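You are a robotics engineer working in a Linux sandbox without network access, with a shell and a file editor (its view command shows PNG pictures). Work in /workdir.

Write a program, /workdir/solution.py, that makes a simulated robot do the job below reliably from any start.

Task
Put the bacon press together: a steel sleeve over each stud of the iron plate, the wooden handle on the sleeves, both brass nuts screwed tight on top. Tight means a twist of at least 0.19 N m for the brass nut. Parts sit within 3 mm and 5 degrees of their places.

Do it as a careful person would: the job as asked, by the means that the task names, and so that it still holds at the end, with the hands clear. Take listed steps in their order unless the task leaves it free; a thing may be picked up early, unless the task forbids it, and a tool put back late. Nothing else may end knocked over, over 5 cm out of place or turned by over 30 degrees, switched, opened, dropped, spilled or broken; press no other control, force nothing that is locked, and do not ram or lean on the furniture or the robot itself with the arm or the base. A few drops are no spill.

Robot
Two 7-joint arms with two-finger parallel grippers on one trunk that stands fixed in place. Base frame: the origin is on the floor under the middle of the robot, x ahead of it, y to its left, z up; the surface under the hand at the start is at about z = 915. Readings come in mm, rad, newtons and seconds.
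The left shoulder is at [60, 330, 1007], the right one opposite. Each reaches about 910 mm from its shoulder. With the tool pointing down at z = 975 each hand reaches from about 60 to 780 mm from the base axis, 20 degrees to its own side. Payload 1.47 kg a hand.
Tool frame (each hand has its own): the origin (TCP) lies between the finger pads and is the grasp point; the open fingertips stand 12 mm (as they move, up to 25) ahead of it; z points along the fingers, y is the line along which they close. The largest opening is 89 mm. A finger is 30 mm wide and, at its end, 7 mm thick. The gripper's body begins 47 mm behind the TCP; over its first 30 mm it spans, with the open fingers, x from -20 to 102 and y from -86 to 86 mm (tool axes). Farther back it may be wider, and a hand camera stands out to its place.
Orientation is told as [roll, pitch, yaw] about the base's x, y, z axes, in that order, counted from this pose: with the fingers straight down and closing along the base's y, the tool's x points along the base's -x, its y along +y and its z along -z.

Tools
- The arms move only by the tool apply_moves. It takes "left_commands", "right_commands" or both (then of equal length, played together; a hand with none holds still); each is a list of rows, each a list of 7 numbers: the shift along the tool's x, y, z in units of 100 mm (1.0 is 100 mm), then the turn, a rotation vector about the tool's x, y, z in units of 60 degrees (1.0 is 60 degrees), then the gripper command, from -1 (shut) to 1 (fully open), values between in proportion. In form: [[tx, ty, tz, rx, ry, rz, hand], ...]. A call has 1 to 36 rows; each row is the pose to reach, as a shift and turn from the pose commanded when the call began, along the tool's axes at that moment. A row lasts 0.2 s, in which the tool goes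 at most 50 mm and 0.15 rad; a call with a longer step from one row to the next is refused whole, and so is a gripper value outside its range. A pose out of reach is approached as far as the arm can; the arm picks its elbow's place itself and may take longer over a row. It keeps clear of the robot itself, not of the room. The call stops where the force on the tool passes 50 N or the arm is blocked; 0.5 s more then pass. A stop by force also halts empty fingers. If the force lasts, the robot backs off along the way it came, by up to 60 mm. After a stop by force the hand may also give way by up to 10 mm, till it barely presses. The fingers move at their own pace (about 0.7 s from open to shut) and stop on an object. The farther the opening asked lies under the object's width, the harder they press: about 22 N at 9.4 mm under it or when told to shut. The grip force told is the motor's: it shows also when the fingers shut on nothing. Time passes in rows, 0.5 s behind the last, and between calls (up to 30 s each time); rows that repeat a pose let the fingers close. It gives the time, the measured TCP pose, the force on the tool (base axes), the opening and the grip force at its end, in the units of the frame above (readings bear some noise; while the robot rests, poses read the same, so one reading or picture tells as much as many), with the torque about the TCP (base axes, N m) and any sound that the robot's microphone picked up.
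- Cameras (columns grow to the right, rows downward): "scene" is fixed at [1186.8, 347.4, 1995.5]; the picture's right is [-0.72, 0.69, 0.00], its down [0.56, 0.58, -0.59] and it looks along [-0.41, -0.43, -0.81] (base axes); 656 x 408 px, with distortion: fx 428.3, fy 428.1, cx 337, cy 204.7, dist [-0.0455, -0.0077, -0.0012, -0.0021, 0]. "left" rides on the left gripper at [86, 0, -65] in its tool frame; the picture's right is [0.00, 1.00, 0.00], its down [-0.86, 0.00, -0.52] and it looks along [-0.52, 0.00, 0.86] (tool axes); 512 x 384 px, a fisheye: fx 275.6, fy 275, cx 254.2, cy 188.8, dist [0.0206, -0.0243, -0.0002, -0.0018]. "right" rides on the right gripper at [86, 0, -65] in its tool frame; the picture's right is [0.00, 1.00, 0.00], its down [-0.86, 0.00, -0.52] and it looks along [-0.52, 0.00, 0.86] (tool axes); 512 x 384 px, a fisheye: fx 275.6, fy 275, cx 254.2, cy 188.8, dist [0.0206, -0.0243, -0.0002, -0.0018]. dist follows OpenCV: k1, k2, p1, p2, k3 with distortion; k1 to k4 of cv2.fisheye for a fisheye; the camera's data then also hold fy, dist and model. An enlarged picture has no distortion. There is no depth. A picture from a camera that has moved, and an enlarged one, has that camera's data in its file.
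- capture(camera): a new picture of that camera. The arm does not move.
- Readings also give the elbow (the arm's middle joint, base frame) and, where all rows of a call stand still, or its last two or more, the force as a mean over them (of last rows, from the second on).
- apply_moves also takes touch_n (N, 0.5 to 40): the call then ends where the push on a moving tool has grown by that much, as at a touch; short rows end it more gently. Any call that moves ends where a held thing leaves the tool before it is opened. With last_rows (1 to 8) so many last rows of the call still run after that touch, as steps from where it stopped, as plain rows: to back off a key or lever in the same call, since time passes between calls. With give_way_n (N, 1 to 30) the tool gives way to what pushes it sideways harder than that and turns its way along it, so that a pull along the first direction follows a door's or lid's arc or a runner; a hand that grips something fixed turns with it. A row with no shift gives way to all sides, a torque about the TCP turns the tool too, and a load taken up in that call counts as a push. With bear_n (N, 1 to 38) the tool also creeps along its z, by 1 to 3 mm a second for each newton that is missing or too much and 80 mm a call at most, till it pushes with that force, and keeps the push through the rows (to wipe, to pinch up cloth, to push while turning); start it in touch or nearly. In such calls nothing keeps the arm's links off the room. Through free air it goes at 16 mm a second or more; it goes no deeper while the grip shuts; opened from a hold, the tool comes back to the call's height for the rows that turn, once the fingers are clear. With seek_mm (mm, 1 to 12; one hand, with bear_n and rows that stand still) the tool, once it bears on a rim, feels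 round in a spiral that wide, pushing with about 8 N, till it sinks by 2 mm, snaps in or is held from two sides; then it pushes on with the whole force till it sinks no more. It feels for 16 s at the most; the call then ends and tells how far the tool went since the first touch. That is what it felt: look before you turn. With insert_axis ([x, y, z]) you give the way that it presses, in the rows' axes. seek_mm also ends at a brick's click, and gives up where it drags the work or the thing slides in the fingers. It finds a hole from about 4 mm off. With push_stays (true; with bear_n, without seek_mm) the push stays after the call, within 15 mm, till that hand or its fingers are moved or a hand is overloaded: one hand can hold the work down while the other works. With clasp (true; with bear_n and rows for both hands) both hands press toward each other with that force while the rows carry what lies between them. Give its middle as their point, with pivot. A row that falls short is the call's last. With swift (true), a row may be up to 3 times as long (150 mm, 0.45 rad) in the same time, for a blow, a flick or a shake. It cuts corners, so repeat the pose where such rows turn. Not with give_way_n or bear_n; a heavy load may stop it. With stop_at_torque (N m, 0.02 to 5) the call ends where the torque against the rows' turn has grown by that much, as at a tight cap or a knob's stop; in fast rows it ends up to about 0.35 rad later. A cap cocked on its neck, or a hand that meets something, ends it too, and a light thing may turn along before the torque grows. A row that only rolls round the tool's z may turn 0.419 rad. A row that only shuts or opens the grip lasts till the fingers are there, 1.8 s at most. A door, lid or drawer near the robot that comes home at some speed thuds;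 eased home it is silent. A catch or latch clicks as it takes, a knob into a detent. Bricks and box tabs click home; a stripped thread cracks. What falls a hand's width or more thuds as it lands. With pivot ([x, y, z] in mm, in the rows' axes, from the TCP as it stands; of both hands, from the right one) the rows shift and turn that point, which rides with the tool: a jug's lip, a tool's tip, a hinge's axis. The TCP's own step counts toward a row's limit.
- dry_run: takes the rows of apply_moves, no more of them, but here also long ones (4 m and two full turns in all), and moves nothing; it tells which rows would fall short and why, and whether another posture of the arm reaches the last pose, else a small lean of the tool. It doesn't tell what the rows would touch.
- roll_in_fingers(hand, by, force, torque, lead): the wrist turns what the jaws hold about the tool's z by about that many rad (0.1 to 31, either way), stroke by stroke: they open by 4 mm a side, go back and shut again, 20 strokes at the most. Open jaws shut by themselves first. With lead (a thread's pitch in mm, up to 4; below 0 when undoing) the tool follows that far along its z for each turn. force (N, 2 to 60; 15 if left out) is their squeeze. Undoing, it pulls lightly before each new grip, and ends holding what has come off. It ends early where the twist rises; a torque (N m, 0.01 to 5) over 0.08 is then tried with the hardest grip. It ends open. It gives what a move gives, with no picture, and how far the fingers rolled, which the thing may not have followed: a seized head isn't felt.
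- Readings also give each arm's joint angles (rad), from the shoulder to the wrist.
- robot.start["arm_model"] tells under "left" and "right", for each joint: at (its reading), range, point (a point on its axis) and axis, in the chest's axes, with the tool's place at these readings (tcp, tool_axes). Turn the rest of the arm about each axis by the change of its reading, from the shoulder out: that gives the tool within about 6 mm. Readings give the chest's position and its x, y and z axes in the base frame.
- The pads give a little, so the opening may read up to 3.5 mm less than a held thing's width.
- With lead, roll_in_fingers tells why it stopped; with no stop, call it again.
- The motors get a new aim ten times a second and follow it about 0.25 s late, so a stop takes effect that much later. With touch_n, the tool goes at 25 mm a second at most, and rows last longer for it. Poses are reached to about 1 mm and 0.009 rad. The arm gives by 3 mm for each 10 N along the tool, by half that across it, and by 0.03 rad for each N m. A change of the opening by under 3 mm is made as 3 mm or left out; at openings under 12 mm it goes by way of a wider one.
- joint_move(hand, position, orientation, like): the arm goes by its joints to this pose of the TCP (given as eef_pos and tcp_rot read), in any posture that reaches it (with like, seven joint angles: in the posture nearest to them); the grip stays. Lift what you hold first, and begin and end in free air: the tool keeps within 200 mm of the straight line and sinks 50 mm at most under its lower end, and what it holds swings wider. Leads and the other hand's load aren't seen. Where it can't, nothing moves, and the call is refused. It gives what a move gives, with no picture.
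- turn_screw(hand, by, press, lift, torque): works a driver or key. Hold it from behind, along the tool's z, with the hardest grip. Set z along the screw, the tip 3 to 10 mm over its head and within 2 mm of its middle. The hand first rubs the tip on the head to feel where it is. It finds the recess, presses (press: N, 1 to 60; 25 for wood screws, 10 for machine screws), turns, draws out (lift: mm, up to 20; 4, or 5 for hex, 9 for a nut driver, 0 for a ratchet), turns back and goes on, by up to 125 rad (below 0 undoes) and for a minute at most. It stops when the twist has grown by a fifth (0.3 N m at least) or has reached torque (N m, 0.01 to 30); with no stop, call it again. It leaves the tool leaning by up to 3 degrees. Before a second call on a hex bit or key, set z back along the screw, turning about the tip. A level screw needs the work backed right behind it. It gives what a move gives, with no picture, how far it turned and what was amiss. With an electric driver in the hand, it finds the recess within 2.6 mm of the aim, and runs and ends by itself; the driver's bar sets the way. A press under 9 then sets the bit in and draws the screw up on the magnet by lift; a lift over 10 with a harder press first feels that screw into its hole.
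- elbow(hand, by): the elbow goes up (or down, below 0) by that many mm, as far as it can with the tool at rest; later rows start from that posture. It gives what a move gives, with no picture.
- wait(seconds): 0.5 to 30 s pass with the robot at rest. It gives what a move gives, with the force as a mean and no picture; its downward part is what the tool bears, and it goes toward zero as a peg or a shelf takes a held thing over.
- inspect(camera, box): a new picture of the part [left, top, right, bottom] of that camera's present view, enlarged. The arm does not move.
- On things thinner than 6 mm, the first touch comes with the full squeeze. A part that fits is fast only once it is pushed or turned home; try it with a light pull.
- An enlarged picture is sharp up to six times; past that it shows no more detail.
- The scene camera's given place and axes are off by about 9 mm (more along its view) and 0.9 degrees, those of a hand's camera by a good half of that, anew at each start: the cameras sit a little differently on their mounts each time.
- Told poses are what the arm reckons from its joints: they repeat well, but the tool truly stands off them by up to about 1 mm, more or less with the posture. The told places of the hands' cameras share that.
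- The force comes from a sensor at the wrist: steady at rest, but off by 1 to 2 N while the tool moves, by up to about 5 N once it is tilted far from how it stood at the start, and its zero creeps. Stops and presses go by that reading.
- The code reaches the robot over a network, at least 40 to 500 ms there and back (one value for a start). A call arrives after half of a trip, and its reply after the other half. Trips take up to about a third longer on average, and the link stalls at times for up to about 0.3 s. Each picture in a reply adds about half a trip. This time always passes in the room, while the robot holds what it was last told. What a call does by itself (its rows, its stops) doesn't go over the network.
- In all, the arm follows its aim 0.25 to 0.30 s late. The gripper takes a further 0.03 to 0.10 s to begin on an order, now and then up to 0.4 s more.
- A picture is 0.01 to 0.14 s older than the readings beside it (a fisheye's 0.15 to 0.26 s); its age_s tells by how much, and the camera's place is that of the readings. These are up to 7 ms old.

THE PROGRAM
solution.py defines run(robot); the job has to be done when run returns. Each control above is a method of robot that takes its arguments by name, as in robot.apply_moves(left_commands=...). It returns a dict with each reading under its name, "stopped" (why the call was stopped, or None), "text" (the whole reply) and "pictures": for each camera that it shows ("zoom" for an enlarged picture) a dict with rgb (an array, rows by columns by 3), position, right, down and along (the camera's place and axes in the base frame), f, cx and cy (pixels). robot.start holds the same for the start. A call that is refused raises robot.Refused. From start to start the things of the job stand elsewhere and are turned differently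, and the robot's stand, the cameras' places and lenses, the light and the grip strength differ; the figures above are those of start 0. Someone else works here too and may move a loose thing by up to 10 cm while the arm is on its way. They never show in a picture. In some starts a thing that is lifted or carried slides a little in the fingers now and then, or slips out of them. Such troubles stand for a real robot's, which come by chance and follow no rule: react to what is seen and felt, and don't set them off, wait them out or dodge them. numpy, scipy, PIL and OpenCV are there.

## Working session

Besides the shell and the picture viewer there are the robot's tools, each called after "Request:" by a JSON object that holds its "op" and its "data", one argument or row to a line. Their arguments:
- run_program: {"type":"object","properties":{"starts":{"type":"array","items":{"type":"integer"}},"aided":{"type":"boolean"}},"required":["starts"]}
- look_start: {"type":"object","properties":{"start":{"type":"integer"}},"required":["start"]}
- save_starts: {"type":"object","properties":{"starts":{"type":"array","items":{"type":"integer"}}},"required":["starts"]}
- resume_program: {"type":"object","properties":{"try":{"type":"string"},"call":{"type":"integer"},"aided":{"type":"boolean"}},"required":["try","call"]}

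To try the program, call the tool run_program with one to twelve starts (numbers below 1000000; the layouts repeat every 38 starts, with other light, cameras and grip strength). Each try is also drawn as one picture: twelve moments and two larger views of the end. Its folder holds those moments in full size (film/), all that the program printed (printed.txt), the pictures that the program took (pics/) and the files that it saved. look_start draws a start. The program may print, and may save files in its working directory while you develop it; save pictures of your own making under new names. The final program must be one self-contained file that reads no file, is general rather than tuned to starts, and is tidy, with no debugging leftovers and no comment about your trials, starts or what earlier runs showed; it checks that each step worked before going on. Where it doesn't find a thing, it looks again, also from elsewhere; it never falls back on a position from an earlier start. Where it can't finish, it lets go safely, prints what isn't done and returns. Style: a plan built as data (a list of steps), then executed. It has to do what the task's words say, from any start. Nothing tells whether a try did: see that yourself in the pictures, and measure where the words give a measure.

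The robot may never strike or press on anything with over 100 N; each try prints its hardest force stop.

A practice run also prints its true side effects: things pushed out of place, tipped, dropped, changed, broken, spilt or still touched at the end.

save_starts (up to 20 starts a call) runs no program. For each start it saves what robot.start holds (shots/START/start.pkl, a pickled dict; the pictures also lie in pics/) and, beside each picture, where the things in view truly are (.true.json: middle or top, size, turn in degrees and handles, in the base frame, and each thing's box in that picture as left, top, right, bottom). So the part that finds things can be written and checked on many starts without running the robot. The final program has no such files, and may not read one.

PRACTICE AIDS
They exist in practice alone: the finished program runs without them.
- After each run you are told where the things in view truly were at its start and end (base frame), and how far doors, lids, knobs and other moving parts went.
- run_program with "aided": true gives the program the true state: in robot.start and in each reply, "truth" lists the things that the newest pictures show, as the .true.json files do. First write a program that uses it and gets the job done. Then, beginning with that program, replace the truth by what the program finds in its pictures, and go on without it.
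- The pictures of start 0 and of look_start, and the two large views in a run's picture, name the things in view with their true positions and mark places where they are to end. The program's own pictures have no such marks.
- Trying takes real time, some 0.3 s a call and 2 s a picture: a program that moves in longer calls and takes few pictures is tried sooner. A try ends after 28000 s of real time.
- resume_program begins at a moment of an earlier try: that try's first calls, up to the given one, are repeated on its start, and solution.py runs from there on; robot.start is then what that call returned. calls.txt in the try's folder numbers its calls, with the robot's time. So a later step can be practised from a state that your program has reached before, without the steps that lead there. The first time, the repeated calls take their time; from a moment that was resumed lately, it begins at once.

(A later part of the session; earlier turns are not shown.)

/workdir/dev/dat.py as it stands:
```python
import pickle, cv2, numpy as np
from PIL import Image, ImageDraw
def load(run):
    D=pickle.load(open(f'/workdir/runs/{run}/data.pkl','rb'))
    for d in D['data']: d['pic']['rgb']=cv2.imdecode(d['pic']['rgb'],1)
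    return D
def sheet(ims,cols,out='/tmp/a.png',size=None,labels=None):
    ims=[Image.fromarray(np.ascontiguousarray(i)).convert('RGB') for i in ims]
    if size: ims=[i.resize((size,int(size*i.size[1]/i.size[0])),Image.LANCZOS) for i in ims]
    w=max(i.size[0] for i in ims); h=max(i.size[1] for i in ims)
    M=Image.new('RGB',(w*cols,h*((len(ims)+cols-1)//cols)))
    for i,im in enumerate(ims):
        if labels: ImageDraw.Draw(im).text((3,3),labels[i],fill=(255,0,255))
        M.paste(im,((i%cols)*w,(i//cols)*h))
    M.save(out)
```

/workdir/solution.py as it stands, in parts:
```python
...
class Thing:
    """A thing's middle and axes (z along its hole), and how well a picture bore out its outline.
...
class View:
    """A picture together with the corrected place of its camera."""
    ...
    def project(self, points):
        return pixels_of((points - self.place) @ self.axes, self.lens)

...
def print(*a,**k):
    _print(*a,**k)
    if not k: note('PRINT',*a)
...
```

```bash
cd /workdir && for n in 0 1 2 6 7 8 13 14 18 19 24 27; do echo "=========== $n  squeeze $(grep '   mv' runs/021_start$n/log.txt | grep -o ' w 1[5-8]\.[0-9] [0-9.]*' | head -1)"; awk '/== put the first nut/{f=1} f' runs/021_start$n/log.txt | grep ' confirm\|  nut\|roll' | cut -c1-170 | sed 's/array//; s/the twist at the wrist rose to the//'; done
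```

```text
=========== 0  squeeze  w 17.6 21.5
 648  confirm [-0.3  -0.05  0.  ] 2.17 1.42 ('TRUE', ([-0.07,  0.07,  0.  ]), 0, -168.0)
 691  confirm [-0.24 -0.19  0.  ] 2.49 2.1 ('TRUE', ([-0.43,  0.45,  0.  ]), 0, 112.0)
 700  nut [ 550.15   44.45 1000.04] 0.96 0.56 ('TRUE', ([ 2.15, -2.55,  7.04]), 0, -168.0)
 774  roll 12.0 0.3 [-1.28  2.11  7.86] [0.01, 0.021, 2.941] 12.01 6 None
 777  nut [546.45  52.05 994.5 ] 0.21 -0.06 ('TRUE', ([-1.55,  4.05,  3.5 ]), 0, -136.0)
 799  nut [548.83  46.38 991.52] 1.57 1.06 ('TRUE', ([ 0.83, -1.62,  0.52]), 0, -136.0)
 878  roll 12.0 0.3 [ 0.34 -0.33 16.98] [0.011, 0.009, 2.93] 12.01 6 None
 880  nut [549.48  46.08 990.02] 2.22 1.76 ('TRUE', ([ 1.48, -0.92,  0.02]), 0, -104.0)
 949  roll 12.0 0.3 [-0.81  0.48 16.98] [0.002, 0.0, 0.349] 12.01 5 None
 951  nut [548.46  46.56 988.09] 1.87 1.33 ('TRUE', ([-0.54, -1.44,  0.09]), 0, -72.0)
 987  roll 12.0 0.3 [-0.29 -0.   22.41] [-0.002, 0.0, 0.415] 2.97 3  torque asked for
 997  nut [548.39  46.61 987.27] 1.79 1.23 ('TRUE', ([ 0.39, -1.39,  0.27]), 0, 171.0)
1005  nut [570.56 -38.75 993.55] 1.76 1.37 ('TRUE', ([-0.44,  0.25,  0.55]), 0, 112.0)
1063  roll 12.0 0.3 [-0.46  0.28 15.45] [0.005, -0.002, 1.332] 12.01 5 None
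1065  nut [570.1  -38.1  991.16] 2.07 1.57 ('TRUE', ([-0.9 ,  0.9 , -0.84]), 0, 148.0)
1134  roll 12.0 0.3 [-0.6  -0.07 18.64] [-0.007, 0.009, 1.902] 12.01 5 None
1136  nut [569.23 -37.85 989.08] 1.96 1.44 ('TRUE', ([-0.77,  1.15, -0.92]), 0, -177.0)
1225  roll 12.0 0.3 [-0.13 -0.42 20.42] [-0.007, 0.007, 2.47] 12.01 5 None
1228  nut [569.45 -38.62 987.44] 2.26 1.73 ('TRUE', ([-0.55,  0.38, -0.56]), 0, -144.0)
1287  roll 6.0 0.3 [-0.55 -0.05 22.76] [0.002, 0.005, -2.993] 2.32 4  torque asked for
1295  nut [569.6  -39.22 986.67] 2.05 1.54 ('TRUE', ([-0.4 , -0.22, -0.33]), 0, 88.0)
=========== 1  squeeze  w 17.9 28.2
 471  confirm [-0.79 -0.53  0.  ] 2.17 1.72 ('TRUE', ([-0.93, -0.08,  0.  ]), 0, 15.0)
 520  confirm [-0.35  0.19  0.  ] 1.77 1.37 ('TRUE', ([-0.87,  0.73,  0.  ]), 0, -125.0)
 523  nut [627.81 -10.38 994.52] 1.64 1.14 ('TRUE', ([-0.19,  0.62,  1.52]), 0, -125.0)
 599  roll 12.0 0.3 [ 0.52 -0.11 13.48] [0.011, 0.0, 1.315] 12.01 5 None
 602  nut [628.47  -9.17 992.11] 2.14 1.68 ('TRUE', ([0.47, 1.83, 1.11]), 0, -91.0)
 678  roll 12.0 0.3 [ 0.15 -0.51 17.39] [0.011, 0.007, 1.869] 12.01 5 None
 680  nut [628.39  -9.43 990.17] 2.11 1.65 ('TRUE', ([0.39, 1.57, 0.17]), 0, -58.0)
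 768  roll 12.0 0.3 [ 0.13 -1.06 19.83] [0.002, -0.019, 2.431] 12.01 5 None
 771  nut [627.68  -9.71 988.48] 2.31 1.73 ('TRUE', ([-0.32,  1.29,  0.48]), 0, -26.0)
 822  roll 6.0 0.3 [ 0.44 -0.78 22.92] [0.006, 0.0, -1.928] 2.02 5  torque asked for
 829  nut [627.78  -9.53 989.3 ] 1.83 1.22 ('TRUE', ([-0.22,  1.47,  2.3 ]), 0, -152.0)
 833  nut [639.52 -98.93 994.96] 1.66 1.24 ('TRUE', ([-0.48,  1.07,  1.96]), 0, 15.0)
 892  roll 12.0 0.3 [ 0.71 -0.76 13.54] [0.0, -0.01, 1.181] 12.01 5 None
 894  nut [640.64 -98.52 992.05] 1.89 1.47 ('TRUE', ([0.64, 1.48, 0.05]), 0, 50.0)
 964  roll 12.0 0.3 [-0.52 -0.77 17.75] [-0.009, -0.009, 1.742] 12.01 5 None
 967  nut [639.98 -98.09 989.9 ] 1.84 1.38 ('TRUE', ([-0.02,  1.91, -0.1 ]), 0, 83.0)
1044  roll 12.0 0.3 [ 1.24 -1.89 18.7 ] [0.013, -0.004, 2.302] 12.01 5 None
1046  nut [640.28 -99.09 988.46] 2.21 1.61 ('TRUE', ([0.28, 1.91, 0.46]), 0, 116.0)
1114  roll 6.0 0.3 [-0.16 -0.5  21.84] [0.002, 0.003, 2.743] 3.33 7  torque asked for
1121  nut [640.31 -99.44 988.46] 1.88 1.45 ('TRUE', ([0.31, 1.56, 1.46]), 0, -7.0)
=========== 2  squeeze  w 17.6 28.0
 566  confirm [-0.63  0.33  0.  ] 2.39 1.78 ('TRUE', ([ 1.31, -0.28,  0.  ]), 0, -33.0)
 624  confirm [-0.4   0.05  0.  ] 2.47 1.91 ('TRUE', ([ 1.68, -0.37,  0.  ]), 0, 118.0)
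 629  nut [503.74 -92.88 993.15] 1.68 1.2 ('TRUE', ([1.74, 0.12, 0.15]), 0, 118.0)
 722  roll 12.0 0.3 [-0.14 -0.35 15.75] [0.009, 0.007, 1.3] 12.01 5 None
 725  nut [502.87 -94.66 992.2 ] 2.27 1.78 ('TRUE', ([ 0.87, -1.66,  1.2 ]), 0, 150.0)
 823  roll 12.0 0.3 [ 0.33  1.12 17.  ] [-0.011, 0.002, 1.866] 12.01 5 None
 826  nut [503.8  -94.75 990.44] 2.29 1.8 ('TRUE', ([ 1.8 , -1.75,  0.44]), 0, -177.0)
 928  roll 12.0 0.3 [-0.5   1.02 17.96] [-0.004, -0.02, 2.43] 12.01 5 None
 931  nut [504.33 -94.33 988.36] 2.6 2.05 ('TRUE', ([ 1.33, -1.33,  0.36]), 0, -145.0)
1041  roll 6.0 0.3 [-1.42  1.1  21.34] [-0.002, 0.003, -0.752] 6.0 8 None
1044  nut [502.01 -92.38 987.62] 2.14 1.61 ('TRUE', ([0.01, 0.62, 0.62]), 0, 91.0)
1066  roll 4.0 0.26 [ 0.09 -0.15 22.88] [0.004, -0.003, -0.819] 0.02 2  torque asked for
1075  nut [503.38 -92.46 987.18] 2.03 1.44 ('TRUE', ([1.38, 0.54, 0.18]), 0, 91.0)
1080  nut [ 504.37 -182.58  993.43] 1.79 1.42 ('TRUE', ([1.37, 0.42, 0.43]), 0, -33.0)
1148  roll 12.0 0.3 [-0.37 -0.66 15.77] [-0.005, 0.005, 1.127] 12.01 5 None
1151  nut [ 503.7  -184.29  992.26] 2.0 1.55 ('TRUE', ([ 0.7 , -1.29,  1.26]), 0, -1.0)
1230  roll 12.0 0.3 [ 0.91  0.86 16.34] [0.005, -0.012, 1.682] 12.01 5 None
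1232  nut [ 504.56 -184.6   990.44] 1.93 1.47 ('TRUE', ([ 1.56, -1.6 ,  0.44]), 0, 31.0)
1335  roll 12.0 0.3 [-0.16  1.36 17.96] [0.005, 0.014, 2.248] 12.01 5 None
1338  nut [ 505.2  -184.44  988.62] 2.36 1.91 ('TRUE', ([ 1.2 , -1.44,  0.62]), 0, 63.0)
1401  roll 6.0 0.3 [-0.4   0.21 22.38] [0.0, -0.002, -2.37] 1.94 3  torque asked for
1411  nut [ 505.49 -183.29  987.45] 2.08 1.65 ('TRUE', ([ 1.49, -0.29,  0.45]), 0, -58.0)
=========== 6  squeeze  w 17.9 27.4
 697  confirm [-0.1  0.3  0. ] 2.23 1.51 ('TRUE', ([-1.15,  0.84,  0.  ]), 0, -10.0)
 828  confirm [ 0.01 -0.02  0.  ] 1.72 1.22 ('TRUE', ([ 0.95, -0.28,  0.  ]), 0, 53.0)
 841  nut [614.81 129.95 992.24] 1.81 1.19 ('TRUE', ([-2.19,  0.95, -0.76]), 0, 53.0)
 911  roll 12.0 0.3 [ 0.5  -0.56 15.76] [0.016, 0.0, 3.107] 12.01 6 None
 913  nut [615.16 129.35 991.08] 2.79 2.3 ('TRUE', ([-1.84,  1.35,  0.08]), 0, 85.0)
 977  roll 12.0 0.3 [-0.35  0.64 17.52] [-0.016, 0.004, 0.524] 12.01 5 None
 979  nut [614.45 129.23 989.3 ] 2.39 1.91 ('TRUE', ([-2.55,  0.23, -0.7 ]), 0, 117.0)
1056  roll 12.0 0.3 [ 0.06  0.66 19.8 ] [-0.014, -0.003, 1.096] 12.01 5 None
1059  nut [614.79 129.44 987.43] 2.26 1.66 ('TRUE', ([-2.21,  0.44, -0.57]), 0, 150.0)
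1095  roll 6.0 0.3 [-0.08  0.95 22.27] [0.003, -0.005, 2.796] 1.89 3  torque asked for
1101  nut [614.92 129.85 986.14] 2.1 1.42 ('TRUE', ([-2.08,  0.85, -0.86]), 0, 29.0)
1105  nut [610.8   40.42 992.23] 1.76 1.17 ('TRUE', ([-1.2 ,  1.42, -0.77]), 0, -10.0)
1158  roll 12.0 0.3 [ 0.01 -0.04 17.07] [-0.007, 0.0, -0.178] 12.01 5 None
1160  nut [610.3   40.23 990.97] 2.51 2.1 ('TRUE', ([-2.7 ,  1.23, -0.03]), 0, 22.0)
1251  roll 12.0 0.3 [ 1.01  0.06 17.23] [0.0, -0.01, 0.382] 12.01 5 None
1254  nut [610.22  39.55 989.02] 2.43 1.99 ('TRUE', ([-1.78,  0.55, -0.98]), 0, 55.0)
1351  roll 12.0 0.3 [-0.11  0.03 20.28] [-0.005, -0.001, 0.937] 12.01 5 None
1354  nut [610.48  39.91 987.33] 2.09 1.5 ('TRUE', ([-1.52,  0.91, -0.67]), 0, 87.0)
1401  roll 6.0 0.3 [-0.37  0.08 23.07] [0.002, 0.0, 2.709] 1.89 3  torque asked for
1407  nut [610.64  39.86 986.24] 2.14 1.52 ('TRUE', ([-1.36,  0.86, -0.76]), 0, -35.0)
=========== 7  squeeze  w 17.9 27.5
 583  confirm [-0.6   0.53  0.  ] 2.04 1.29 ('TRUE', ([-2.01,  2.6 ,  0.  ]), 0, -80.0)
 641  confirm [ 0.31 -0.1   0.  ] 1.73 1.05 ('TRUE', ([-0.49, -1.09,  0.  ]), 0, -83.0)
 644  nut [561.95  -8.08 993.82] 1.51 1.04 ('TRUE', ([-0.05, -1.08,  0.82]), 0, -83.0)
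 713  roll 12.0 0.3 [-0.16 -0.03 14.48] [0.005, -0.005, 1.384] 12.01 5 None
 716  nut [562.84  -7.74 990.87] 1.82 1.39 ('TRUE', ([ 0.84,  0.26, -0.13]), 0, -53.0)
 809  roll 12.0 0.3 [-1.04  0.24 17.63] [-0.007, -0.014, 1.948] 12.01 5 None
 812  nut [562.48  -7.39 989.34] 1.98 1.53 ('TRUE', ([ 0.48, -0.39, -0.66]), 0, -22.0)
 897  roll 12.0 0.3 [ 0.72 -0.61 19.86] [0.003, 0.016, 2.524] 12.01 5 None
 899  nut [562.72  -7.27 987.59] 2.27 1.68 ('TRUE', ([ 0.72, -0.27, -0.41]), 0, 10.0)
 936  roll 6.0 0.3 [ 0.68 -0.13 22.11] [0.009, 0.0, -1.759] 2.02 4  torque asked for
 943  nut [563.07  -7.87 987.49] 1.69 1.22 ('TRUE', ([ 0.07, -0.87,  0.49]), 0, -112.0)
 946  nut [523.5  -88.58 993.82] 1.57 1.16 ('TRUE', ([ 0.5 , -0.58,  0.82]), 0, -80.0)
 998  roll 12.0 0.3 [ 0.4  -0.12 15.48] [0.01, -0.004, 1.281] 12.01 5 None
1003  nut [524.05 -88.25 990.99] 1.69 1.19 ('TRUE', ([ 1.05, -0.25, -0.01]), 0, -48.0)
1071  roll 12.0 0.3 [-1.05 -0.65 17.81] [-0.005, -0.01, 1.848] 12.01 5 None
1074  nut [523.26 -87.99 989.25] 1.81 1.36 ('TRUE', ([ 0.26,  0.01, -0.75]), 0, -15.0)
1143  roll 12.0 0.3 [ 0.03 -0.22 21.15] [0.009, 0.009, 2.414] 12.01 5 None
1145  nut [523.38 -88.16 987.62] 2.3 1.74 ('TRUE', ([ 0.38, -0.16, -0.38]), 0, 17.0)
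1178  roll 6.0 0.3 [ 0.72 -0.14 22.68] [-0.009, 0.002, -2.171] 1.92 3  torque asked for
1184  nut [523.22 -88.52 987.64] 1.8 1.48 ('TRUE', ([ 0.22, -0.52,  0.64]), 0, -107.0)
=========== 8  squeeze  w 18.0 28.1
 967  confirm [-0.12 -0.02  0.  ] 2.26 1.8 ('TRUE', ([-1.58,  1.97,  0.  ]), 0, -9.0)
1012  confirm [-0.19  0.31  0.  ] 1.65 1.15 ('TRUE', ([-1.54,  2.03,  0.  ]), 0, -94.0)
1021  nut [654.03  36.75 994.48] 1.76 1.14 ('TRUE', ([ 1.03, -0.25,  1.48]), 0, -94.0)
1095  roll 12.0 0.3 [-0.07  0.07 14.42] [0.016, 0.005, 3.0] 12.01 6 None
1097  nut [653.81  36.16 991.91] 2.5 1.98 ('TRUE', ([ 1.81,  0.16, -0.09]), 0, -58.0)
1157  roll 12.0 0.3 [ 0.16  0.07 16.29] [0.011, 0.0, 0.416] 12.01 5 None
1160  nut [655.03  36.35 989.7 ] 2.33 1.98 ('TRUE', ([ 2.03,  0.35, -0.3 ]), 0, -25.0)
1245  roll 12.0 0.3 [-0.47 -0.42 19.3 ] [-0.003, -0.002, 0.975] 12.01 5 None
1248  nut [654.89  36.43 988.15] 2.32 1.79 ('TRUE', ([1.89, 0.43, 0.15]), 0, 8.0)
1302  roll 6.0 0.3 [-0.12 -0.01 22.15] [-0.003, 0.003, 2.836] 2.27 3  torque asked for
1312  nut [654.86  36.64 987.65] 2.02 1.39 ('TRUE', ([1.86, 0.64, 0.65]), 0, -121.0)
1326  nut [632.46 -49.62 993.02] 1.88 1.48 ('TRUE', ([-1.54,  2.38,  0.02]), 0, -9.0)
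1409  roll 12.0 0.3 [ 0.85 -0.79 14.48] [0.0, -0.009, 1.257] 12.01 5 None
1412  nut [634.53 -51.   991.91] 1.84 1.25 ('TRUE', ([ 0.53,  1.  , -0.09]), 0, 26.0)
1488  roll 12.0 0.3 [-0.82  0.6  15.79] [0.005, -0.009, 1.822] 12.01 5 None
1490  nut [634.52 -50.57 990.03] 2.04 1.61 ('TRUE', ([0.52, 1.43, 0.03]), 0, 59.0)
1579  roll 12.0 0.3 [-0.6   1.07 18.17] [0.019, 0.003, 2.382] 12.01 5 None
1581  nut [634.14 -49.68 988.25] 2.38 1.87 ('TRUE', ([0.14, 1.32, 0.25]), 0, 91.0)
1623  roll 6.0 0.3 [-0.93 -0.12 21.75] [0.002, -0.003, -3.063] 2.01 4  torque asked for
1629  nut [633.01 -49.12 987.19] 2.12 1.76 ('TRUE', ([-0.99,  1.88,  0.19]), 0, -38.0)
=========== 13  squeeze  w 18.1 28.2
 668  confirm [-0.22 -0.74  0.  ] 2.48 1.85 ('TRUE', ([ 0.57, -0.88,  0.  ]), 0, -41.0)
 725  confirm [-0.04 -0.19  0.  ] 2.18 1.78 ('TRUE', ([-1.06,  2.26,  0.  ]), 0, 174.0)
 734  nut [526.32   0.9  993.33] 1.83 1.29 ('TRUE', ([ 1.32, -0.1 ,  0.33]), 0, 174.0)
 803  roll 12.0 0.3 [-0.38 -0.98 15.07] [0.009, 0.005, 1.426] 12.01 5 None
 805  nut [525.66   0.02 991.44] 2.48 2.06 ('TRUE', ([ 0.66, -1.98, -0.56]), 0, -152.0)
 891  roll 12.0 0.3 [ 0.37  0.59 17.66] [-0.002, -0.002, 1.988] 12.01 5 None
 893  nut [526.19  -0.03 989.59] 2.38 1.84 ('TRUE', ([ 1.19, -2.03, -0.41]), 0, -116.0)
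 977  roll 12.0 0.3 [ 0.24  0.15 19.31] [-0.005, 0.004, 2.54] 12.01 5 None
 980  nut [526.39   0.09 987.67] 2.57 1.91 ('TRUE', ([ 1.39, -1.91, -0.33]), 0, -81.0)
1078  roll 6.0 0.3 [ 0.05  1.52 21.03] [0.0, -0.006, -0.412] 6.0 8 None
1080  nut [525.21   1.63 987.81] 2.26 1.73 ('TRUE', ([ 0.21, -0.37,  0.81]), 0, 146.0)
1100  roll 4.0 0.26 [-0.17 -0.02 22.89] [0.0, 0.004, -0.424] 0.52 2  torque asked for
1107  nut [526.32   1.27 987.48] 2.05 1.35 ('TRUE', ([ 1.32, -0.73,  0.48]), 0, 146.0)
1110  nut [529.13 -88.13 993.27] 1.91 1.52 ('TRUE', ([ 1.13, -0.13,  0.27]), 0, -40.0)
1174  roll 12.0 0.3 [-0.59 -0.46 15.83] [-0.003, 0.004, 1.267] 12.01 5 None
1176  nut [527.89 -88.99 991.79] 2.29 1.85 ('TRUE', ([-0.11, -1.99, -0.21]), 0, -4.0)
1245  roll 12.0 0.3 [-0.16  0.61 16.71] [0.005, 0.01, 1.838] 12.01 5 None
1247  nut [527.71 -89.04 989.45] 2.13 1.61 ('TRUE', ([ 0.71, -2.04, -0.55]), 0, 30.0)
1350  roll 12.0 0.3 [-0.87  0.65 19.55] [0.002, -0.01, 2.407] 12.01 5 None
1353  nut [526.82 -88.88 987.94] 2.63 2.1 ('TRUE', ([ 0.82, -1.88, -0.06]), 0, 63.0)
1486  roll 6.0 0.3 [-0.48  0.1  20.56] [0.002, -0.012, -0.906] 6.0 8 None
1488  nut [526.2  -87.94 987.4 ] 2.46 1.98 ('TRUE', ([ 0.2 , -0.94,  0.4 ]), 0, -69.0)
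1512  roll 4.0 0.26 [-0.06 -0.25 22.9 ] [0.0, 0.0, -1.0] 0.02 2  torque asked for
1520  nut [526.64 -88.36 987.33] 2.27 1.84 ('TRUE', ([ 0.64, -1.36,  0.33]), 0, -70.0)
=========== 14  squeeze  w 18.0 27.4
 539  confirm [ 0.32 -0.2   0.  ] 2.34 2.0 ('TRUE', ([-0.37, -1.15,  0.  ]), 0, -160.0)
 594  confirm [-0.17  0.24  0.  ] 1.81 1.41 ('TRUE', ([0.8 , 1.73, 0.  ]), 0, -65.0)
 604  nut [612.16 -18.51 993.25] 1.7 1.14 ('TRUE', ([ 0.16, -0.51,  0.25]), 0, -65.0)
 677  roll 12.0 0.3 [ 0.47 -0.47 14.65] [0.001, 0.004, 1.319] 12.01 5 None
 679  nut [612.66 -19.   992.06] 2.33 1.92 ('TRUE', ([ 0.66, -1.  ,  0.06]), 0, -31.0)
 752  roll 12.0 0.3 [ 0.27 -0.38 17.34] [0.012, 0.007, 1.887] 12.01 5 None
 755  nut [612.66 -18.55 990.06] 2.19 1.71 ('TRUE', ([ 0.66, -0.55,  0.06]), 0, 2.0)
 848  roll 12.0 0.3 [ 0.37  0.07 19.94] [0.012, 0.002, 2.45] 12.01 5 None
 851  nut [613.29 -18.87 988.16] 2.5 1.95 ('TRUE', ([ 0.29, -0.87,  0.16]), 0, 35.0)
 895  roll 6.0 0.3 [-0.56 -0.11 22.64] [0.003, 0.002, -2.967] 2.01 4  torque asked for
 902  nut [612.28 -18.39 987.82] 1.97 1.35 ('TRUE', ([-0.72, -0.39,  0.82]), 0, -92.0)
 905  nut [ 595.76 -106.59  994.39] 1.87 1.39 ('TRUE', ([-0.24,  0.41,  1.39]), 0, -160.0)
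 962  roll 12.0 0.3 [ 0.17 -0.29 14.21] [-0.003, -0.01, 1.207] 12.01 5 None
 965  nut [ 596.02 -107.33  991.93] 2.15 1.76 ('TRUE', ([ 0.02, -1.33,  0.93]), 0, -126.0)
1033  roll 12.0 0.3 [ 0.01  0.15 17.57] [0.009, 0.012, 1.778] 12.01 5 None
1036  nut [ 596.01 -107.39  989.95] 1.97 1.45 ('TRUE', ([ 0.01, -1.39, -0.05]), 0, -93.0)
1114  roll 12.0 0.3 [ 0.32 -0.49 19.05] [0.002, 0.009, 2.342] 12.01 5 None
1117  nut [ 596.02 -107.21  987.88] 2.48 1.98 ('TRUE', ([ 0.02, -0.21, -0.12]), 0, -60.0)
1157  roll 6.0 0.3 [ 0.51 -0.47 22.72] [-0.002, 0.005, 2.674] 2.6 4  torque asked for
1164  nut [ 595.55 -106.58  987.87] 2.02 1.63 ('TRUE', ([-0.45, -0.58,  0.87]), 0, 173.0)
=========== 18  squeeze  w 17.2 27.5
 678  confirm [-0.16 -0.12  0.  ] 2.2 1.61 ('TRUE', ([ 0.84, -0.84,  0.  ]), 0, -143.0)
 738  confirm [ 0.27 -0.02  0.  ] 1.75 1.27 ('TRUE', ([ 0.33, -0.52,  0.  ]), 0, 14.0)
 749  nut [630.69  30.73 992.96] 1.5 1.0 ('TRUE', ([-1.31,  1.73, -0.04]), 0, 14.0)
 774  nut [630.69  30.63 993.17] 1.58 1.11 ('TRUE', ([-1.31,  1.63,  0.17]), 0, 14.0)
 845  roll 12.0 0.3 [ 0.3   0.57 15.43] [0.006, 0.009, -0.173] 12.01 5 None
 848  nut [630.47  31.72 992.02] 2.1 1.7 ('TRUE', ([-1.53,  1.72,  1.02]), 0, 46.0)
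 923  roll 12.0 0.3 [ 0.02 -1.22 16.98] [0.005, 0.009, 0.394] 12.01 5 None
 926  nut [630.16  30.84 989.88] 2.03 1.55 ('TRUE', ([-1.84,  1.84, -0.12]), 0, 78.0)
1001  roll 12.0 0.3 [ 1.33  0.37 18.72] [0.01, 0.011, 0.958] 12.01 5 None
1003  nut [630.64  31.01 987.96] 1.78 1.11 ('TRUE', ([-1.36,  2.01, -0.04]), 0, 110.0)
1038  roll 6.0 0.3 [ 0.16 -0.11 22.44] [-0.002, 0.0, 2.642] 1.9 3  torque asked for
1045  nut [630.73  30.34 987.25] 1.79 1.27 ('TRUE', ([-1.27,  1.34,  0.25]), 0, -12.0)
1053  nut [602.86 -56.54 993.53] 1.65 1.25 ('TRUE', ([ 0.86, -0.54,  0.53]), 0, -143.0)
1106  roll 12.0 0.3 [-0.44 -0.44 15.07] [-0.009, 0.004, 1.271] 12.01 5 None
1109  nut [603.48 -56.72 991.01] 1.96 1.42 ('TRUE', ([ 1.48, -0.72,  0.01]), 0, -112.0)
1172  roll 12.0 0.3 [-0.46 -0.46 17.19] [-0.005, 0.014, 1.839] 12.01 5 None
1174  nut [603.08 -56.48 989.18] 1.79 1.4 ('TRUE', ([ 1.08, -0.48, -0.82]), 0, -80.0)
1251  roll 12.0 0.3 [-0.55  0.1  18.92] [0.012, -0.007, 2.4] 12.01 5 None
1255  nut [602.93 -56.69 986.95] 2.24 1.72 ('TRUE', ([ 0.93, -0.69, -1.05]), 0, -49.0)
1306  roll 6.0 0.3 [ 0.09  0.01 23.75] [0.002, 0.004, -2.264] 2.02 4  torque asked for
1314  nut [603.04 -56.45 986.94] 1.84 1.45 ('TRUE', ([ 0.04, -0.45, -0.06]), 0, -171.0)
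=========== 19  squeeze  w 18.0 27.7
 772  confirm [-0.45  0.02  0.  ] 2.26 1.46 ('TRUE', ([-0.44,  1.58,  0.  ]), 0, -145.0)
 819  confirm [0.19 0.14 0.  ] 1.58 1.02 ('TRUE', ([-0.18, -0.51,  0.  ]), 0, -148.0)
 824  nut [ 549.19 -100.71  994.85] 1.63 1.19 ('TRUE', ([0.19, 0.29, 1.85]), 0, -148.0)
 895  roll 12.0 0.3 [ 0.14  0.14 13.55] [-0.003, -0.009, 1.253] 12.01 5 None
 897  nut [ 549.64 -100.43  992.19] 2.12 1.61 ('TRUE', ([0.64, 0.57, 1.19]), 0, -116.0)
 978  roll 12.0 0.3 [-0.8   0.55 16.41] [-0.004, -0.005, 1.812] 12.01 5 None
 980  nut [ 549.17 -100.43  990.67] 2.16 1.7 ('TRUE', ([1.17, 0.57, 0.67]), 0, -86.0)
1073  roll 12.0 0.3 [-0.73  0.75 19.03] [-0.012, -0.01, 2.384] 12.01 5 None
1075  nut [ 549.8  -100.41  988.92] 2.44 1.95 ('TRUE', ([ 0.8 , -0.41,  0.92]), 0, -57.0)
1135  roll 6.0 0.3 [ 0.33  0.03 21.78] [0.003, -0.004, 1.534] 6.0 6 None
1137  nut [ 550.27 -100.18  988.24] 1.89 1.25 ('TRUE', ([ 1.27, -0.18,  1.24]), 0, -175.0)
1162  roll 4.0 0.26 [-0.03  0.6  22.26] [-0.002, 0.007, 1.344] 0.02 2  torque asked for
1172  nut [549.99 -99.93 988.52] 1.97 1.57 ('TRUE', ([0.99, 0.07, 1.52]), 0, -175.0)
1176  nut [ 540.46 -189.52  995.19] 1.77 1.3 ('TRUE', ([0.46, 0.48, 2.19]), 0, -145.0)
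1261  roll 12.0 0.3 [ 0.28  0.05 13.61] [0.004, -0.002, 1.089] 12.01 5 None
1263  nut [ 540.73 -189.75  992.64] 1.94 1.54 ('TRUE', ([0.73, 0.25, 1.64]), 0, -113.0)
1376  roll 12.0 0.3 [ 0.1  -0.23 16.16] [0.004, -0.007, 1.649] 12.01 5 None
1378  nut [ 541.01 -189.7   990.48] 1.86 1.4 ('TRUE', ([1.01, 0.3 , 0.48]), 0, -80.0)
1473  roll 12.0 0.3 [-0.27  0.42 17.92] [-0.011, -0.009, 2.213] 12.01 5 None
1475  nut [ 540.49 -189.6   988.68] 2.3 1.9 ('TRUE', ([0.49, 0.4 , 0.68]), 0, -47.0)
1553  roll 6.0 0.3 [ 0.34 -0.18 21.82] [0.002, -0.004, -0.656] 6.0 6 None
1555  nut [ 540.89 -190.01  988.36] 1.88 1.25 ('TRUE', ([ 0.89, -0.01,  1.36]), 0, -173.0)
1577  roll 4.0 0.26 [ 0.25  0.03 22.04] [-0.002, 0.005, -0.735] 0.02 2  torque asked for
1588  nut [ 540.76 -189.55  988.66] 2.02 1.61 ('TRUE', ([0.76, 0.45, 1.66]), 0, -173.0)
=========== 24  squeeze  w 16.4 27.4
 617  confirm [-0.25 -0.16  0.  ] 2.52 2.12 ('TRUE', ([-1.73, -0.1 ,  0.  ]), 0, 107.0)
 667  confirm [-0.45 -0.09  0.  ] 2.09 1.23 ('TRUE', ([-1.3 ,  0.57,  0.  ]), 0, 10.0)
 672  nut [650.19 -58.74 994.52] 1.83 1.4 ('TRUE', ([-0.81,  0.26,  1.52]), 0, 10.0)
 736  roll 12.0 0.3 [ 0.48  0.75 14.78] [0.009, 0.002, 1.234] 12.01 5 None
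 738  nut [650.85 -57.31 991.99] 2.37 1.92 ('TRUE', ([-0.15,  0.69,  0.99]), 0, 43.0)
 813  roll 12.0 0.3 [ 0.43 -1.88 17.51] [0.004, 0.013, 1.799] 12.01 5 None
 815  nut [650.79 -57.52 990.38] 2.28 1.7 ('TRUE', ([-1.21,  1.48,  0.38]), 0, 77.0)
 907  roll 12.0 0.3 [ 0.78 -0.77 19.12] [0.0, 0.004, 2.363] 12.01 5 None
 910  nut [651.27 -58.42 988.45] 2.51 1.99 ('TRUE', ([-0.73,  0.58,  0.45]), 0, 109.0)
 950  roll 6.0 0.3 [ 0.6   0.13 21.25] [-0.007, -0.003, -2.199] 2.04 4  torque asked for
 956  nut [650.98 -58.46 988.31] 2.01 1.51 ('TRUE', ([-1.02,  0.54,  1.31]), 0, -17.0)
 959  nut [ 636.85 -147.33  993.87] 1.87 1.45 ('TRUE', ([-1.15,  0.67,  0.87]), 0, 107.0)
1015  roll 12.0 0.3 [ 1.13 -0.46 14.33] [0.012, 0.0, 1.108] 12.01 5 None
1017  nut [ 637.77 -147.15  992.16] 2.04 1.63 ('TRUE', ([-0.23,  0.85,  1.16]), 0, 139.0)
1085  roll 12.0 0.3 [-0.3  -1.04 16.44] [0.005, 0.005, 1.666] 12.01 5 None
1088  nut [ 637.45 -147.22  989.88] 1.98 1.52 ('TRUE', ([-0.55,  0.78, -0.12]), 0, 171.0)
1170  roll 12.0 0.3 [ 0.72 -1.47 18.92] [-0.008, -0.009, 2.225] 12.01 5 None
1172  nut [ 637.86 -148.04  988.37] 2.43 1.99 ('TRUE', ([-1.14,  0.96,  0.37]), 0, -157.0)
1220  roll 6.0 0.3 [ 0.31 -0.85 22.23] [0.002, 0.0, -2.094] 2.02 5  torque asked for
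1227  nut [ 637.53 -148.7   987.93] 2.07 1.73 ('TRUE', ([-1.47,  0.3 ,  0.93]), 0, 79.0)
=========== 27  squeeze  w 18.0 26.9
 622  confirm [-0.33 -0.36  0.  ] 1.77 1.05 ('TRUE', ([-0.13,  0.32,  0.  ]), 0, -29.0)
 668  confirm [-0.05 -0.96  0.  ] 1.27 0.49 ('TRUE', ([-0.26,  0.14,  0.  ]), 0, 155.0)
 677  nut [449.5   66.64 992.67] 1.68 1.23 ('TRUE', ([ 1.5 , -1.36, -0.33]), 0, 155.0)
 751  roll 12.0 0.3 [-0.49 -0.13 15.03] [0.001, -0.005, 2.878] 12.01 6 None
 753  nut [449.39  66.7  990.88] 2.2 1.65 ('TRUE', ([ 0.39, -1.3 , -0.12]), 0, -173.0)
 816  roll 12.0 0.3 [-0.38 -0.59 16.72] [0.003, 0.003, 0.297] 12.01 5 None
 819  nut [449.71  65.93 988.71] 2.0 1.44 ('TRUE', ([ 0.71, -2.07, -1.29]), 0, -142.0)
 920  roll 12.0 0.3 [-0.6  -0.21 19.79] [0.003, 0.005, 0.859] 12.01 5 None
 922  nut [449.76  65.66 986.9 ] 2.0 1.45 ('TRUE', ([ 0.76, -2.34, -1.1 ]), 0, -113.0)
1009  roll 6.0 0.3 [ 0.25  0.26 22.6 ] [0.0, 0.002, -2.635] 6.0 7 None
1011  nut [449.32  65.54 986.95] 1.97 1.45 ('TRUE', ([ 0.32, -1.46, -0.05]), 0, 129.0)
1031  roll 4.0 0.26 [ 0.49 -0.33 23.25] [0.0, 0.002, -2.815] 0.02 2  torque asked for
1037  nut [449.48  65.92 985.59] 1.92 1.35 ('TRUE', ([ 0.48, -1.08, -1.41]), 0, 129.0)
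1048  nut [442.68 -20.86 994.24] 1.68 1.23 ('TRUE', ([-0.32,  2.14,  1.24]), 0, -29.0)
1109  roll 12.0 0.3 [-0.1  -1.38 15.36] [0.002, -0.009, 1.482] 12.01 5 None
1111  nut [442.95 -24.31 992.93] 1.9 1.43 ('TRUE', ([-0.05, -1.31,  0.93]), 0, 9.0)
1185  roll 12.0 0.3 [-2.17  2.67 16.07] [-0.01, -0.007, 2.051] 12.01 5 None
1188  nut [442.62 -23.22 990.95] 1.91 1.29 ('TRUE', ([ 0.62, -1.22,  0.95]), 0, 42.0)
1265  roll 12.0 0.3 [-1.04  1.18 18.15] [0.009, -0.005, 2.607] 12.01 5 None
1267  nut [444.55 -22.59 989.39] 2.37 1.82 ('TRUE', ([ 2.55, -0.59,  1.39]), 0, 75.0)
1343  roll 6.0 0.3 [-1.77  1.65 21.21] [0.002, -0.003, -2.332] 2.41 4  torque asked for
1352  nut [443.04 -21.02 987.57] 1.88 1.53 ('TRUE', ([1.04, 0.98, 0.57]), 0, -55.0)
```

```bash
cd /workdir && grep -v 'specks\|found' runs/021_start19/log.txt | awk '/== put a sleeve over the first/{f=1} f' | head -26 | cut -c1-250; echo; grep 'survey' runs/021_start13/log.txt runs/021_start27/log.txt | sed 's/array//g' | cut -c1-420; echo; grep 'found sleeve' runs/021_start8/log.txt runs/021_start19/log.txt | grep '536.0\|368.2' ; grep -n roll runs/021_start1/calls.txt; grep -c . runs/021_start7/calls.txt
```

```text
 280 == put a sleeve over the first stud
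 280 choose sleeve cost 0.5 right [581.08   6.71 933.  ] hd -150 lean 0.0 -> [ 545.64 -106.32  944.  ] -156
 284    mv r 11 {} [ 484.93  -91.88 1111.6 ] w 36.0 0.0 F [0. 0. 0.] T [ 0.   -0.01  0.  ] None
 289    mv r 12 {} [ 581.23    7.12 1035.7 ] w 36.0 0.0 F [ 0.2 -0.1 -0.1] T [ 0.    0.02 -0.01] None
 292  hover [586.49   7.95 935.3 ] 1.92 1.26 ('TRUE', array([1.49, 0.95, 2.3 ]), 0, -63.0)
 294    mv r 3 {} [585.23   6.22 984.3 ] w 36.0 0.1 F [ 0.  -0.6 -0.2] T [ 0.06 -0.02 -0.02] None
 298    mv r 13 {'touch_n': 4.0} [585.33   7.62 957.  ] w 36.0 0.0 F [ 0.1 -0.1  0. ] T [ 0.01  0.   -0.01] None
 301    mv r 5 {} [585.43   7.62 957.2 ] w 18.0 27.7 F [ 0.  -0.2  0.3] T [ 0.04 -0.01 -0.01] None
 303  gripped [-1.29 -0.39  0.  ] 1.68 0.97 in hand [-1.6  -0.28 24.27]
 307    mv r 7 {} [ 585.13    7.62 1047.9 ] w 18.0 27.5 F [ 0.3 -0.1 -0.6] T [ 0.01  0.03 -0.01] None
 312    mv r 9 {} [ 526.93 -114.88 1047.9 ] w 18.0 27.7 F [ 0.2 -0.1 -0.6] T [ 0.    0.02 -0.01] None
 314  stud [3.42 1.49 0.  ] 1.89 1.48
 314  spacing 0.0
 316  hold [-0.03  0.    0.  ] 1.76 1.68
 319    mv r 3 {} [ 550.73 -104.08 1038.1 ] w 18.0 27.9 F [ 0.4  0.3 -0.6] T [-0.05  0.05 -0.01] None
 319  over [0.04 0.17 3.84]
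 324    mv r 12 {'touch_n': 4.0} [ 550.03 -104.28 1032.8 ] w 18.0 27.9 F [-0.5  0.2 -0.8] T [-0.01  0.04 -0.01] stopped in row 11 (right hand): the force on the tool changed by as much as was asked; the commanded pose now lies on the row's line, as f
 324  TOUCHED [-0.66 -0.03 -1.46]
 377    mv r 3 {'bear_n': 6.0, 'seek_mm': 2.5, 'insert_axis': [0.002999995500002025, -0.006999911333754266, 0.9999710002136659]} [550.03 -99.48 967.  ] w 18.0 27.6 F [-3.5 -2.6  5.6] T [-0.12  0.11  0.  ] None
 377  SOUGHT [ -0.66   4.77 -67.26]
 381    mv r 4 {'touch_n': 5.0} [550.23 -99.38 967.  ] w 18.0 28.4 F [-5.1 -3.5  8.2] T [-0.05  0.13  0.01] None
 381  seat depth [-0.46  4.87 -1.26]
 384    mv r 5 {} [550.13 -99.48 967.  ] w 36.0 0.0 F [ 0.2 -0.1  0. ] T [ 0.    0.01 -0.01] None
 387    mv r 8 {} [ 550.73  -97.28 1030.9 ] w 36.0 0.1 F [ 0.2  0.  -0.4] T [-0.01  0.01 -0.01] None
 389  confirm [-0.7  3.5  0. ] 0.19 -0.22 ('TRUE', array([-0.64, -1.33,  0.  ]), 0, -72.0)
 389 PRINT put a sleeve over the first stud: the sleeve is not to be seen at its seat

runs/021_start13/log.txt: 250 survey [('plate', ([526.7 , -46.72, 919.  ]), 2.28, True), ('handle', ([493.08, 127.66, 924.  ]), 1.83, True), ('nut', ([566.46,  99.43, 922.5 ]), 1.83, True), ('sleeve', ([489.49, 265.55, 933.  ]), 1.61, True), ('sleeve', ([620.69,  62.37, 933.  ]), 1.28, True), ('nut', ([ 625.26, -205.83,  922.5 ]), 2.26, True)] filled []
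runs/021_start13/log.txt: 602 survey [('plate', ([527.22, -46.72, 919.  ]), 1.98, True), ('nut', ([ 624.68, -205.3 ,  922.5 ]), 2.21, True), ('nut', ([603.42, 185.84, 922.5 ]), 1.87, True)] filled [('sleeve', 0), ('sleeve', 1), ('handle', 0)]
runs/021_start27/log.txt: 292 survey [('plate', ([447.22,  20.64, 919.  ]), 2.35, True), ('handle', ([386.79, 227.67, 924.  ]), 1.93, True), ('nut', ([ 535.14, -139.76,  910.94]), 2.22, True), ('sleeve', ([555.02,  76.21, 933.  ]), 1.63, True), ('nut', ([ 397.12, -237.19,  922.5 ]), 1.75, True), ('sleeve', ([574.32, 248.17, 933.  ]), 1.59, True)] filled []
runs/021_start27/log.txt: 494 survey [('plate', ([446.74,  20.67, 919.  ]), 2.34, True), ('handle', ([461.27, 207.43, 924.  ]), 2.02, True), ('nut', ([ 533.84, -138.18,  912.05]), 2.27, True), ('nut', ([ 397.06, -236.95,  922.5 ]), 1.71, True)] filled [('sleeve', 0), ('sleeve', 1)]

runs/021_start8/log.txt: 340   found sleeve [536.04 298.07 938.58] 1.45 0.41 False ('TRUE', array([-164.96,   75.07,    5.58]), 0, -39.0)
runs/021_start19/log.txt: 472   found sleeve [368.2  167.73 955.01] 1.29 0.43 False ('TRUE', array([-223.8 ,   20.73,   22.01]), 0, 135.0)
165:165 283.1 s roll_in_fingers
168:168 331.9 s roll_in_fingers
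173:173 383.6 s roll_in_fingers
176:176 417.1 s roll_in_fingers
188:188 471.6 s roll_in_fingers
194:194 523.7 s roll_in_fingers
197:197 573.6 s roll_in_fingers
203:203 622.1 s roll_in_fingers
231
```

```bash
cd /workdir && ls runs/021_start8/pics | head -20; ls runs/021_start8/pics | wc -l; cat runs/021_start8/pics/$(ls runs/021_start8/pics | grep zoom.json | head -1); du -sh runs; df -h . | tail -1
```

```text
000_left.json
000_left.png
000_right.json
000_right.png
000_scene.json
000_scene.png
003_left.json
003_left.png
004_zoom.json
004_zoom.png
006_zoom.json
006_zoom.png
007_zoom.json
007_zoom.png
008_zoom.json
008_zoom.png
009_zoom.json
009_zoom.png
011_zoom.json
011_zoom.png
330
{"position": [304.5, 189.2, 1254.6], "right": [0.0009, 1.0, 0.0022], "down": [0.8568, -0.0019, 0.5157], "along": [0.5157, 0.0014, -0.8568], "f": 1019.4, "cx": 512.7, "cy": 216.9, "age_s": 0.206}1.3G	runs
/dev/vda        252G  2.8G   79G   4% /
```

```bash
cd /workdir && cat > dev/fits.py <<'E'
import pickle,glob,json,sys,numpy as np
sys.path.insert(0,'/workdir'); sys.path.insert(0,'/workdir/dev')
from PIL import Image, ImageDraw
import solution as S
from dat import sheet
KINDS={k.name:k for k in(S.PLATE,S.STUD,S.SLEEVE,S.HANDLE,S.NUT)}
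def fits(run):
    files=[f for f in sorted(glob.glob(f'/workdir/runs/{run}/pics/*.png'),key=lambda f:int(f.split('/')[-1].split('_')[0])) if not f.split('/')[-1].startswith('000_')]
    f=open(f'/workdir/runs/{run}/fits.pkl','rb'); out=[]
    while True:
        try: d=pickle.load(f)
        except EOFError: break
        d['file']=files[d['n']] if d['n'] is not None and d['n']<len(files) else None; d['run']=run
        out.append(d)
    return out
def view(d):
    pic=json.load(open(d['file'][:-4]+'.json')); pic={k:(np.array(v) if isinstance(v,list) else v) for k,v in pic.items()}
    pic['rgb']=np.array(Image.open(d['file']).convert('RGB'))
    v=S.View(pic,np.zeros(6)); v.place,v.axes=d['place'],d['axes']; return v
def thing(d,key='out'): return S.Thing(KINDS[d['kind']],*d[key])
def draw(v,*things):
    im=Image.fromarray(v.rgb); dr=ImageDraw.Draw(im)
    for t,col in zip(things,[(255,0,0),(0,255,0),(0,128,255)]):
        o=t.kind.outline((v.place-t.centre)@t.axes)
        for x,y in v.project(t.centre+o[:,:3]@t.axes.T): dr.ellipse([x-1.5,y-1.5,x+1.5,y+1.5],fill=col)
    return np.array(im)
def near(run,xyz):
    return [d for d in fits(run) if np.linalg.norm(d['out'][0]-xyz)<0.05]
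E
cat > dev/t19.py <<'E'
from fits import *
ims=[]
for run,xyz in [('021_start8',[536.04,298.07,938.58]),('021_start19',[368.2,167.73,955.01]),('021_start0',[550.15,44.45,1000.04]),('021_start0',[546.45,52.05,994.5]),('021_start6',[730.35,-58.48,932.47]),('021_start27',[442.95,-24.31,992.93])]:
    d=near(run,xyz)[0]; print(d['file'],d['by']); ims.append(draw(view(d),thing(d)))
sheet(ims,3,size=480)
E
cd dev && python t19.py
```

```text
/workdir/runs/021_start8/pics/100_zoom.png fit_as
/workdir/runs/021_start19/pics/135_zoom.png fit_as
/workdir/runs/021_start0/pics/232_zoom.png measure_nut
/workdir/runs/021_start0/pics/239_zoom.png measure_nut
/workdir/runs/021_start6/pics/220_zoom.png pick
/workdir/runs/021_start27/pics/257_zoom.png measure_nut
```

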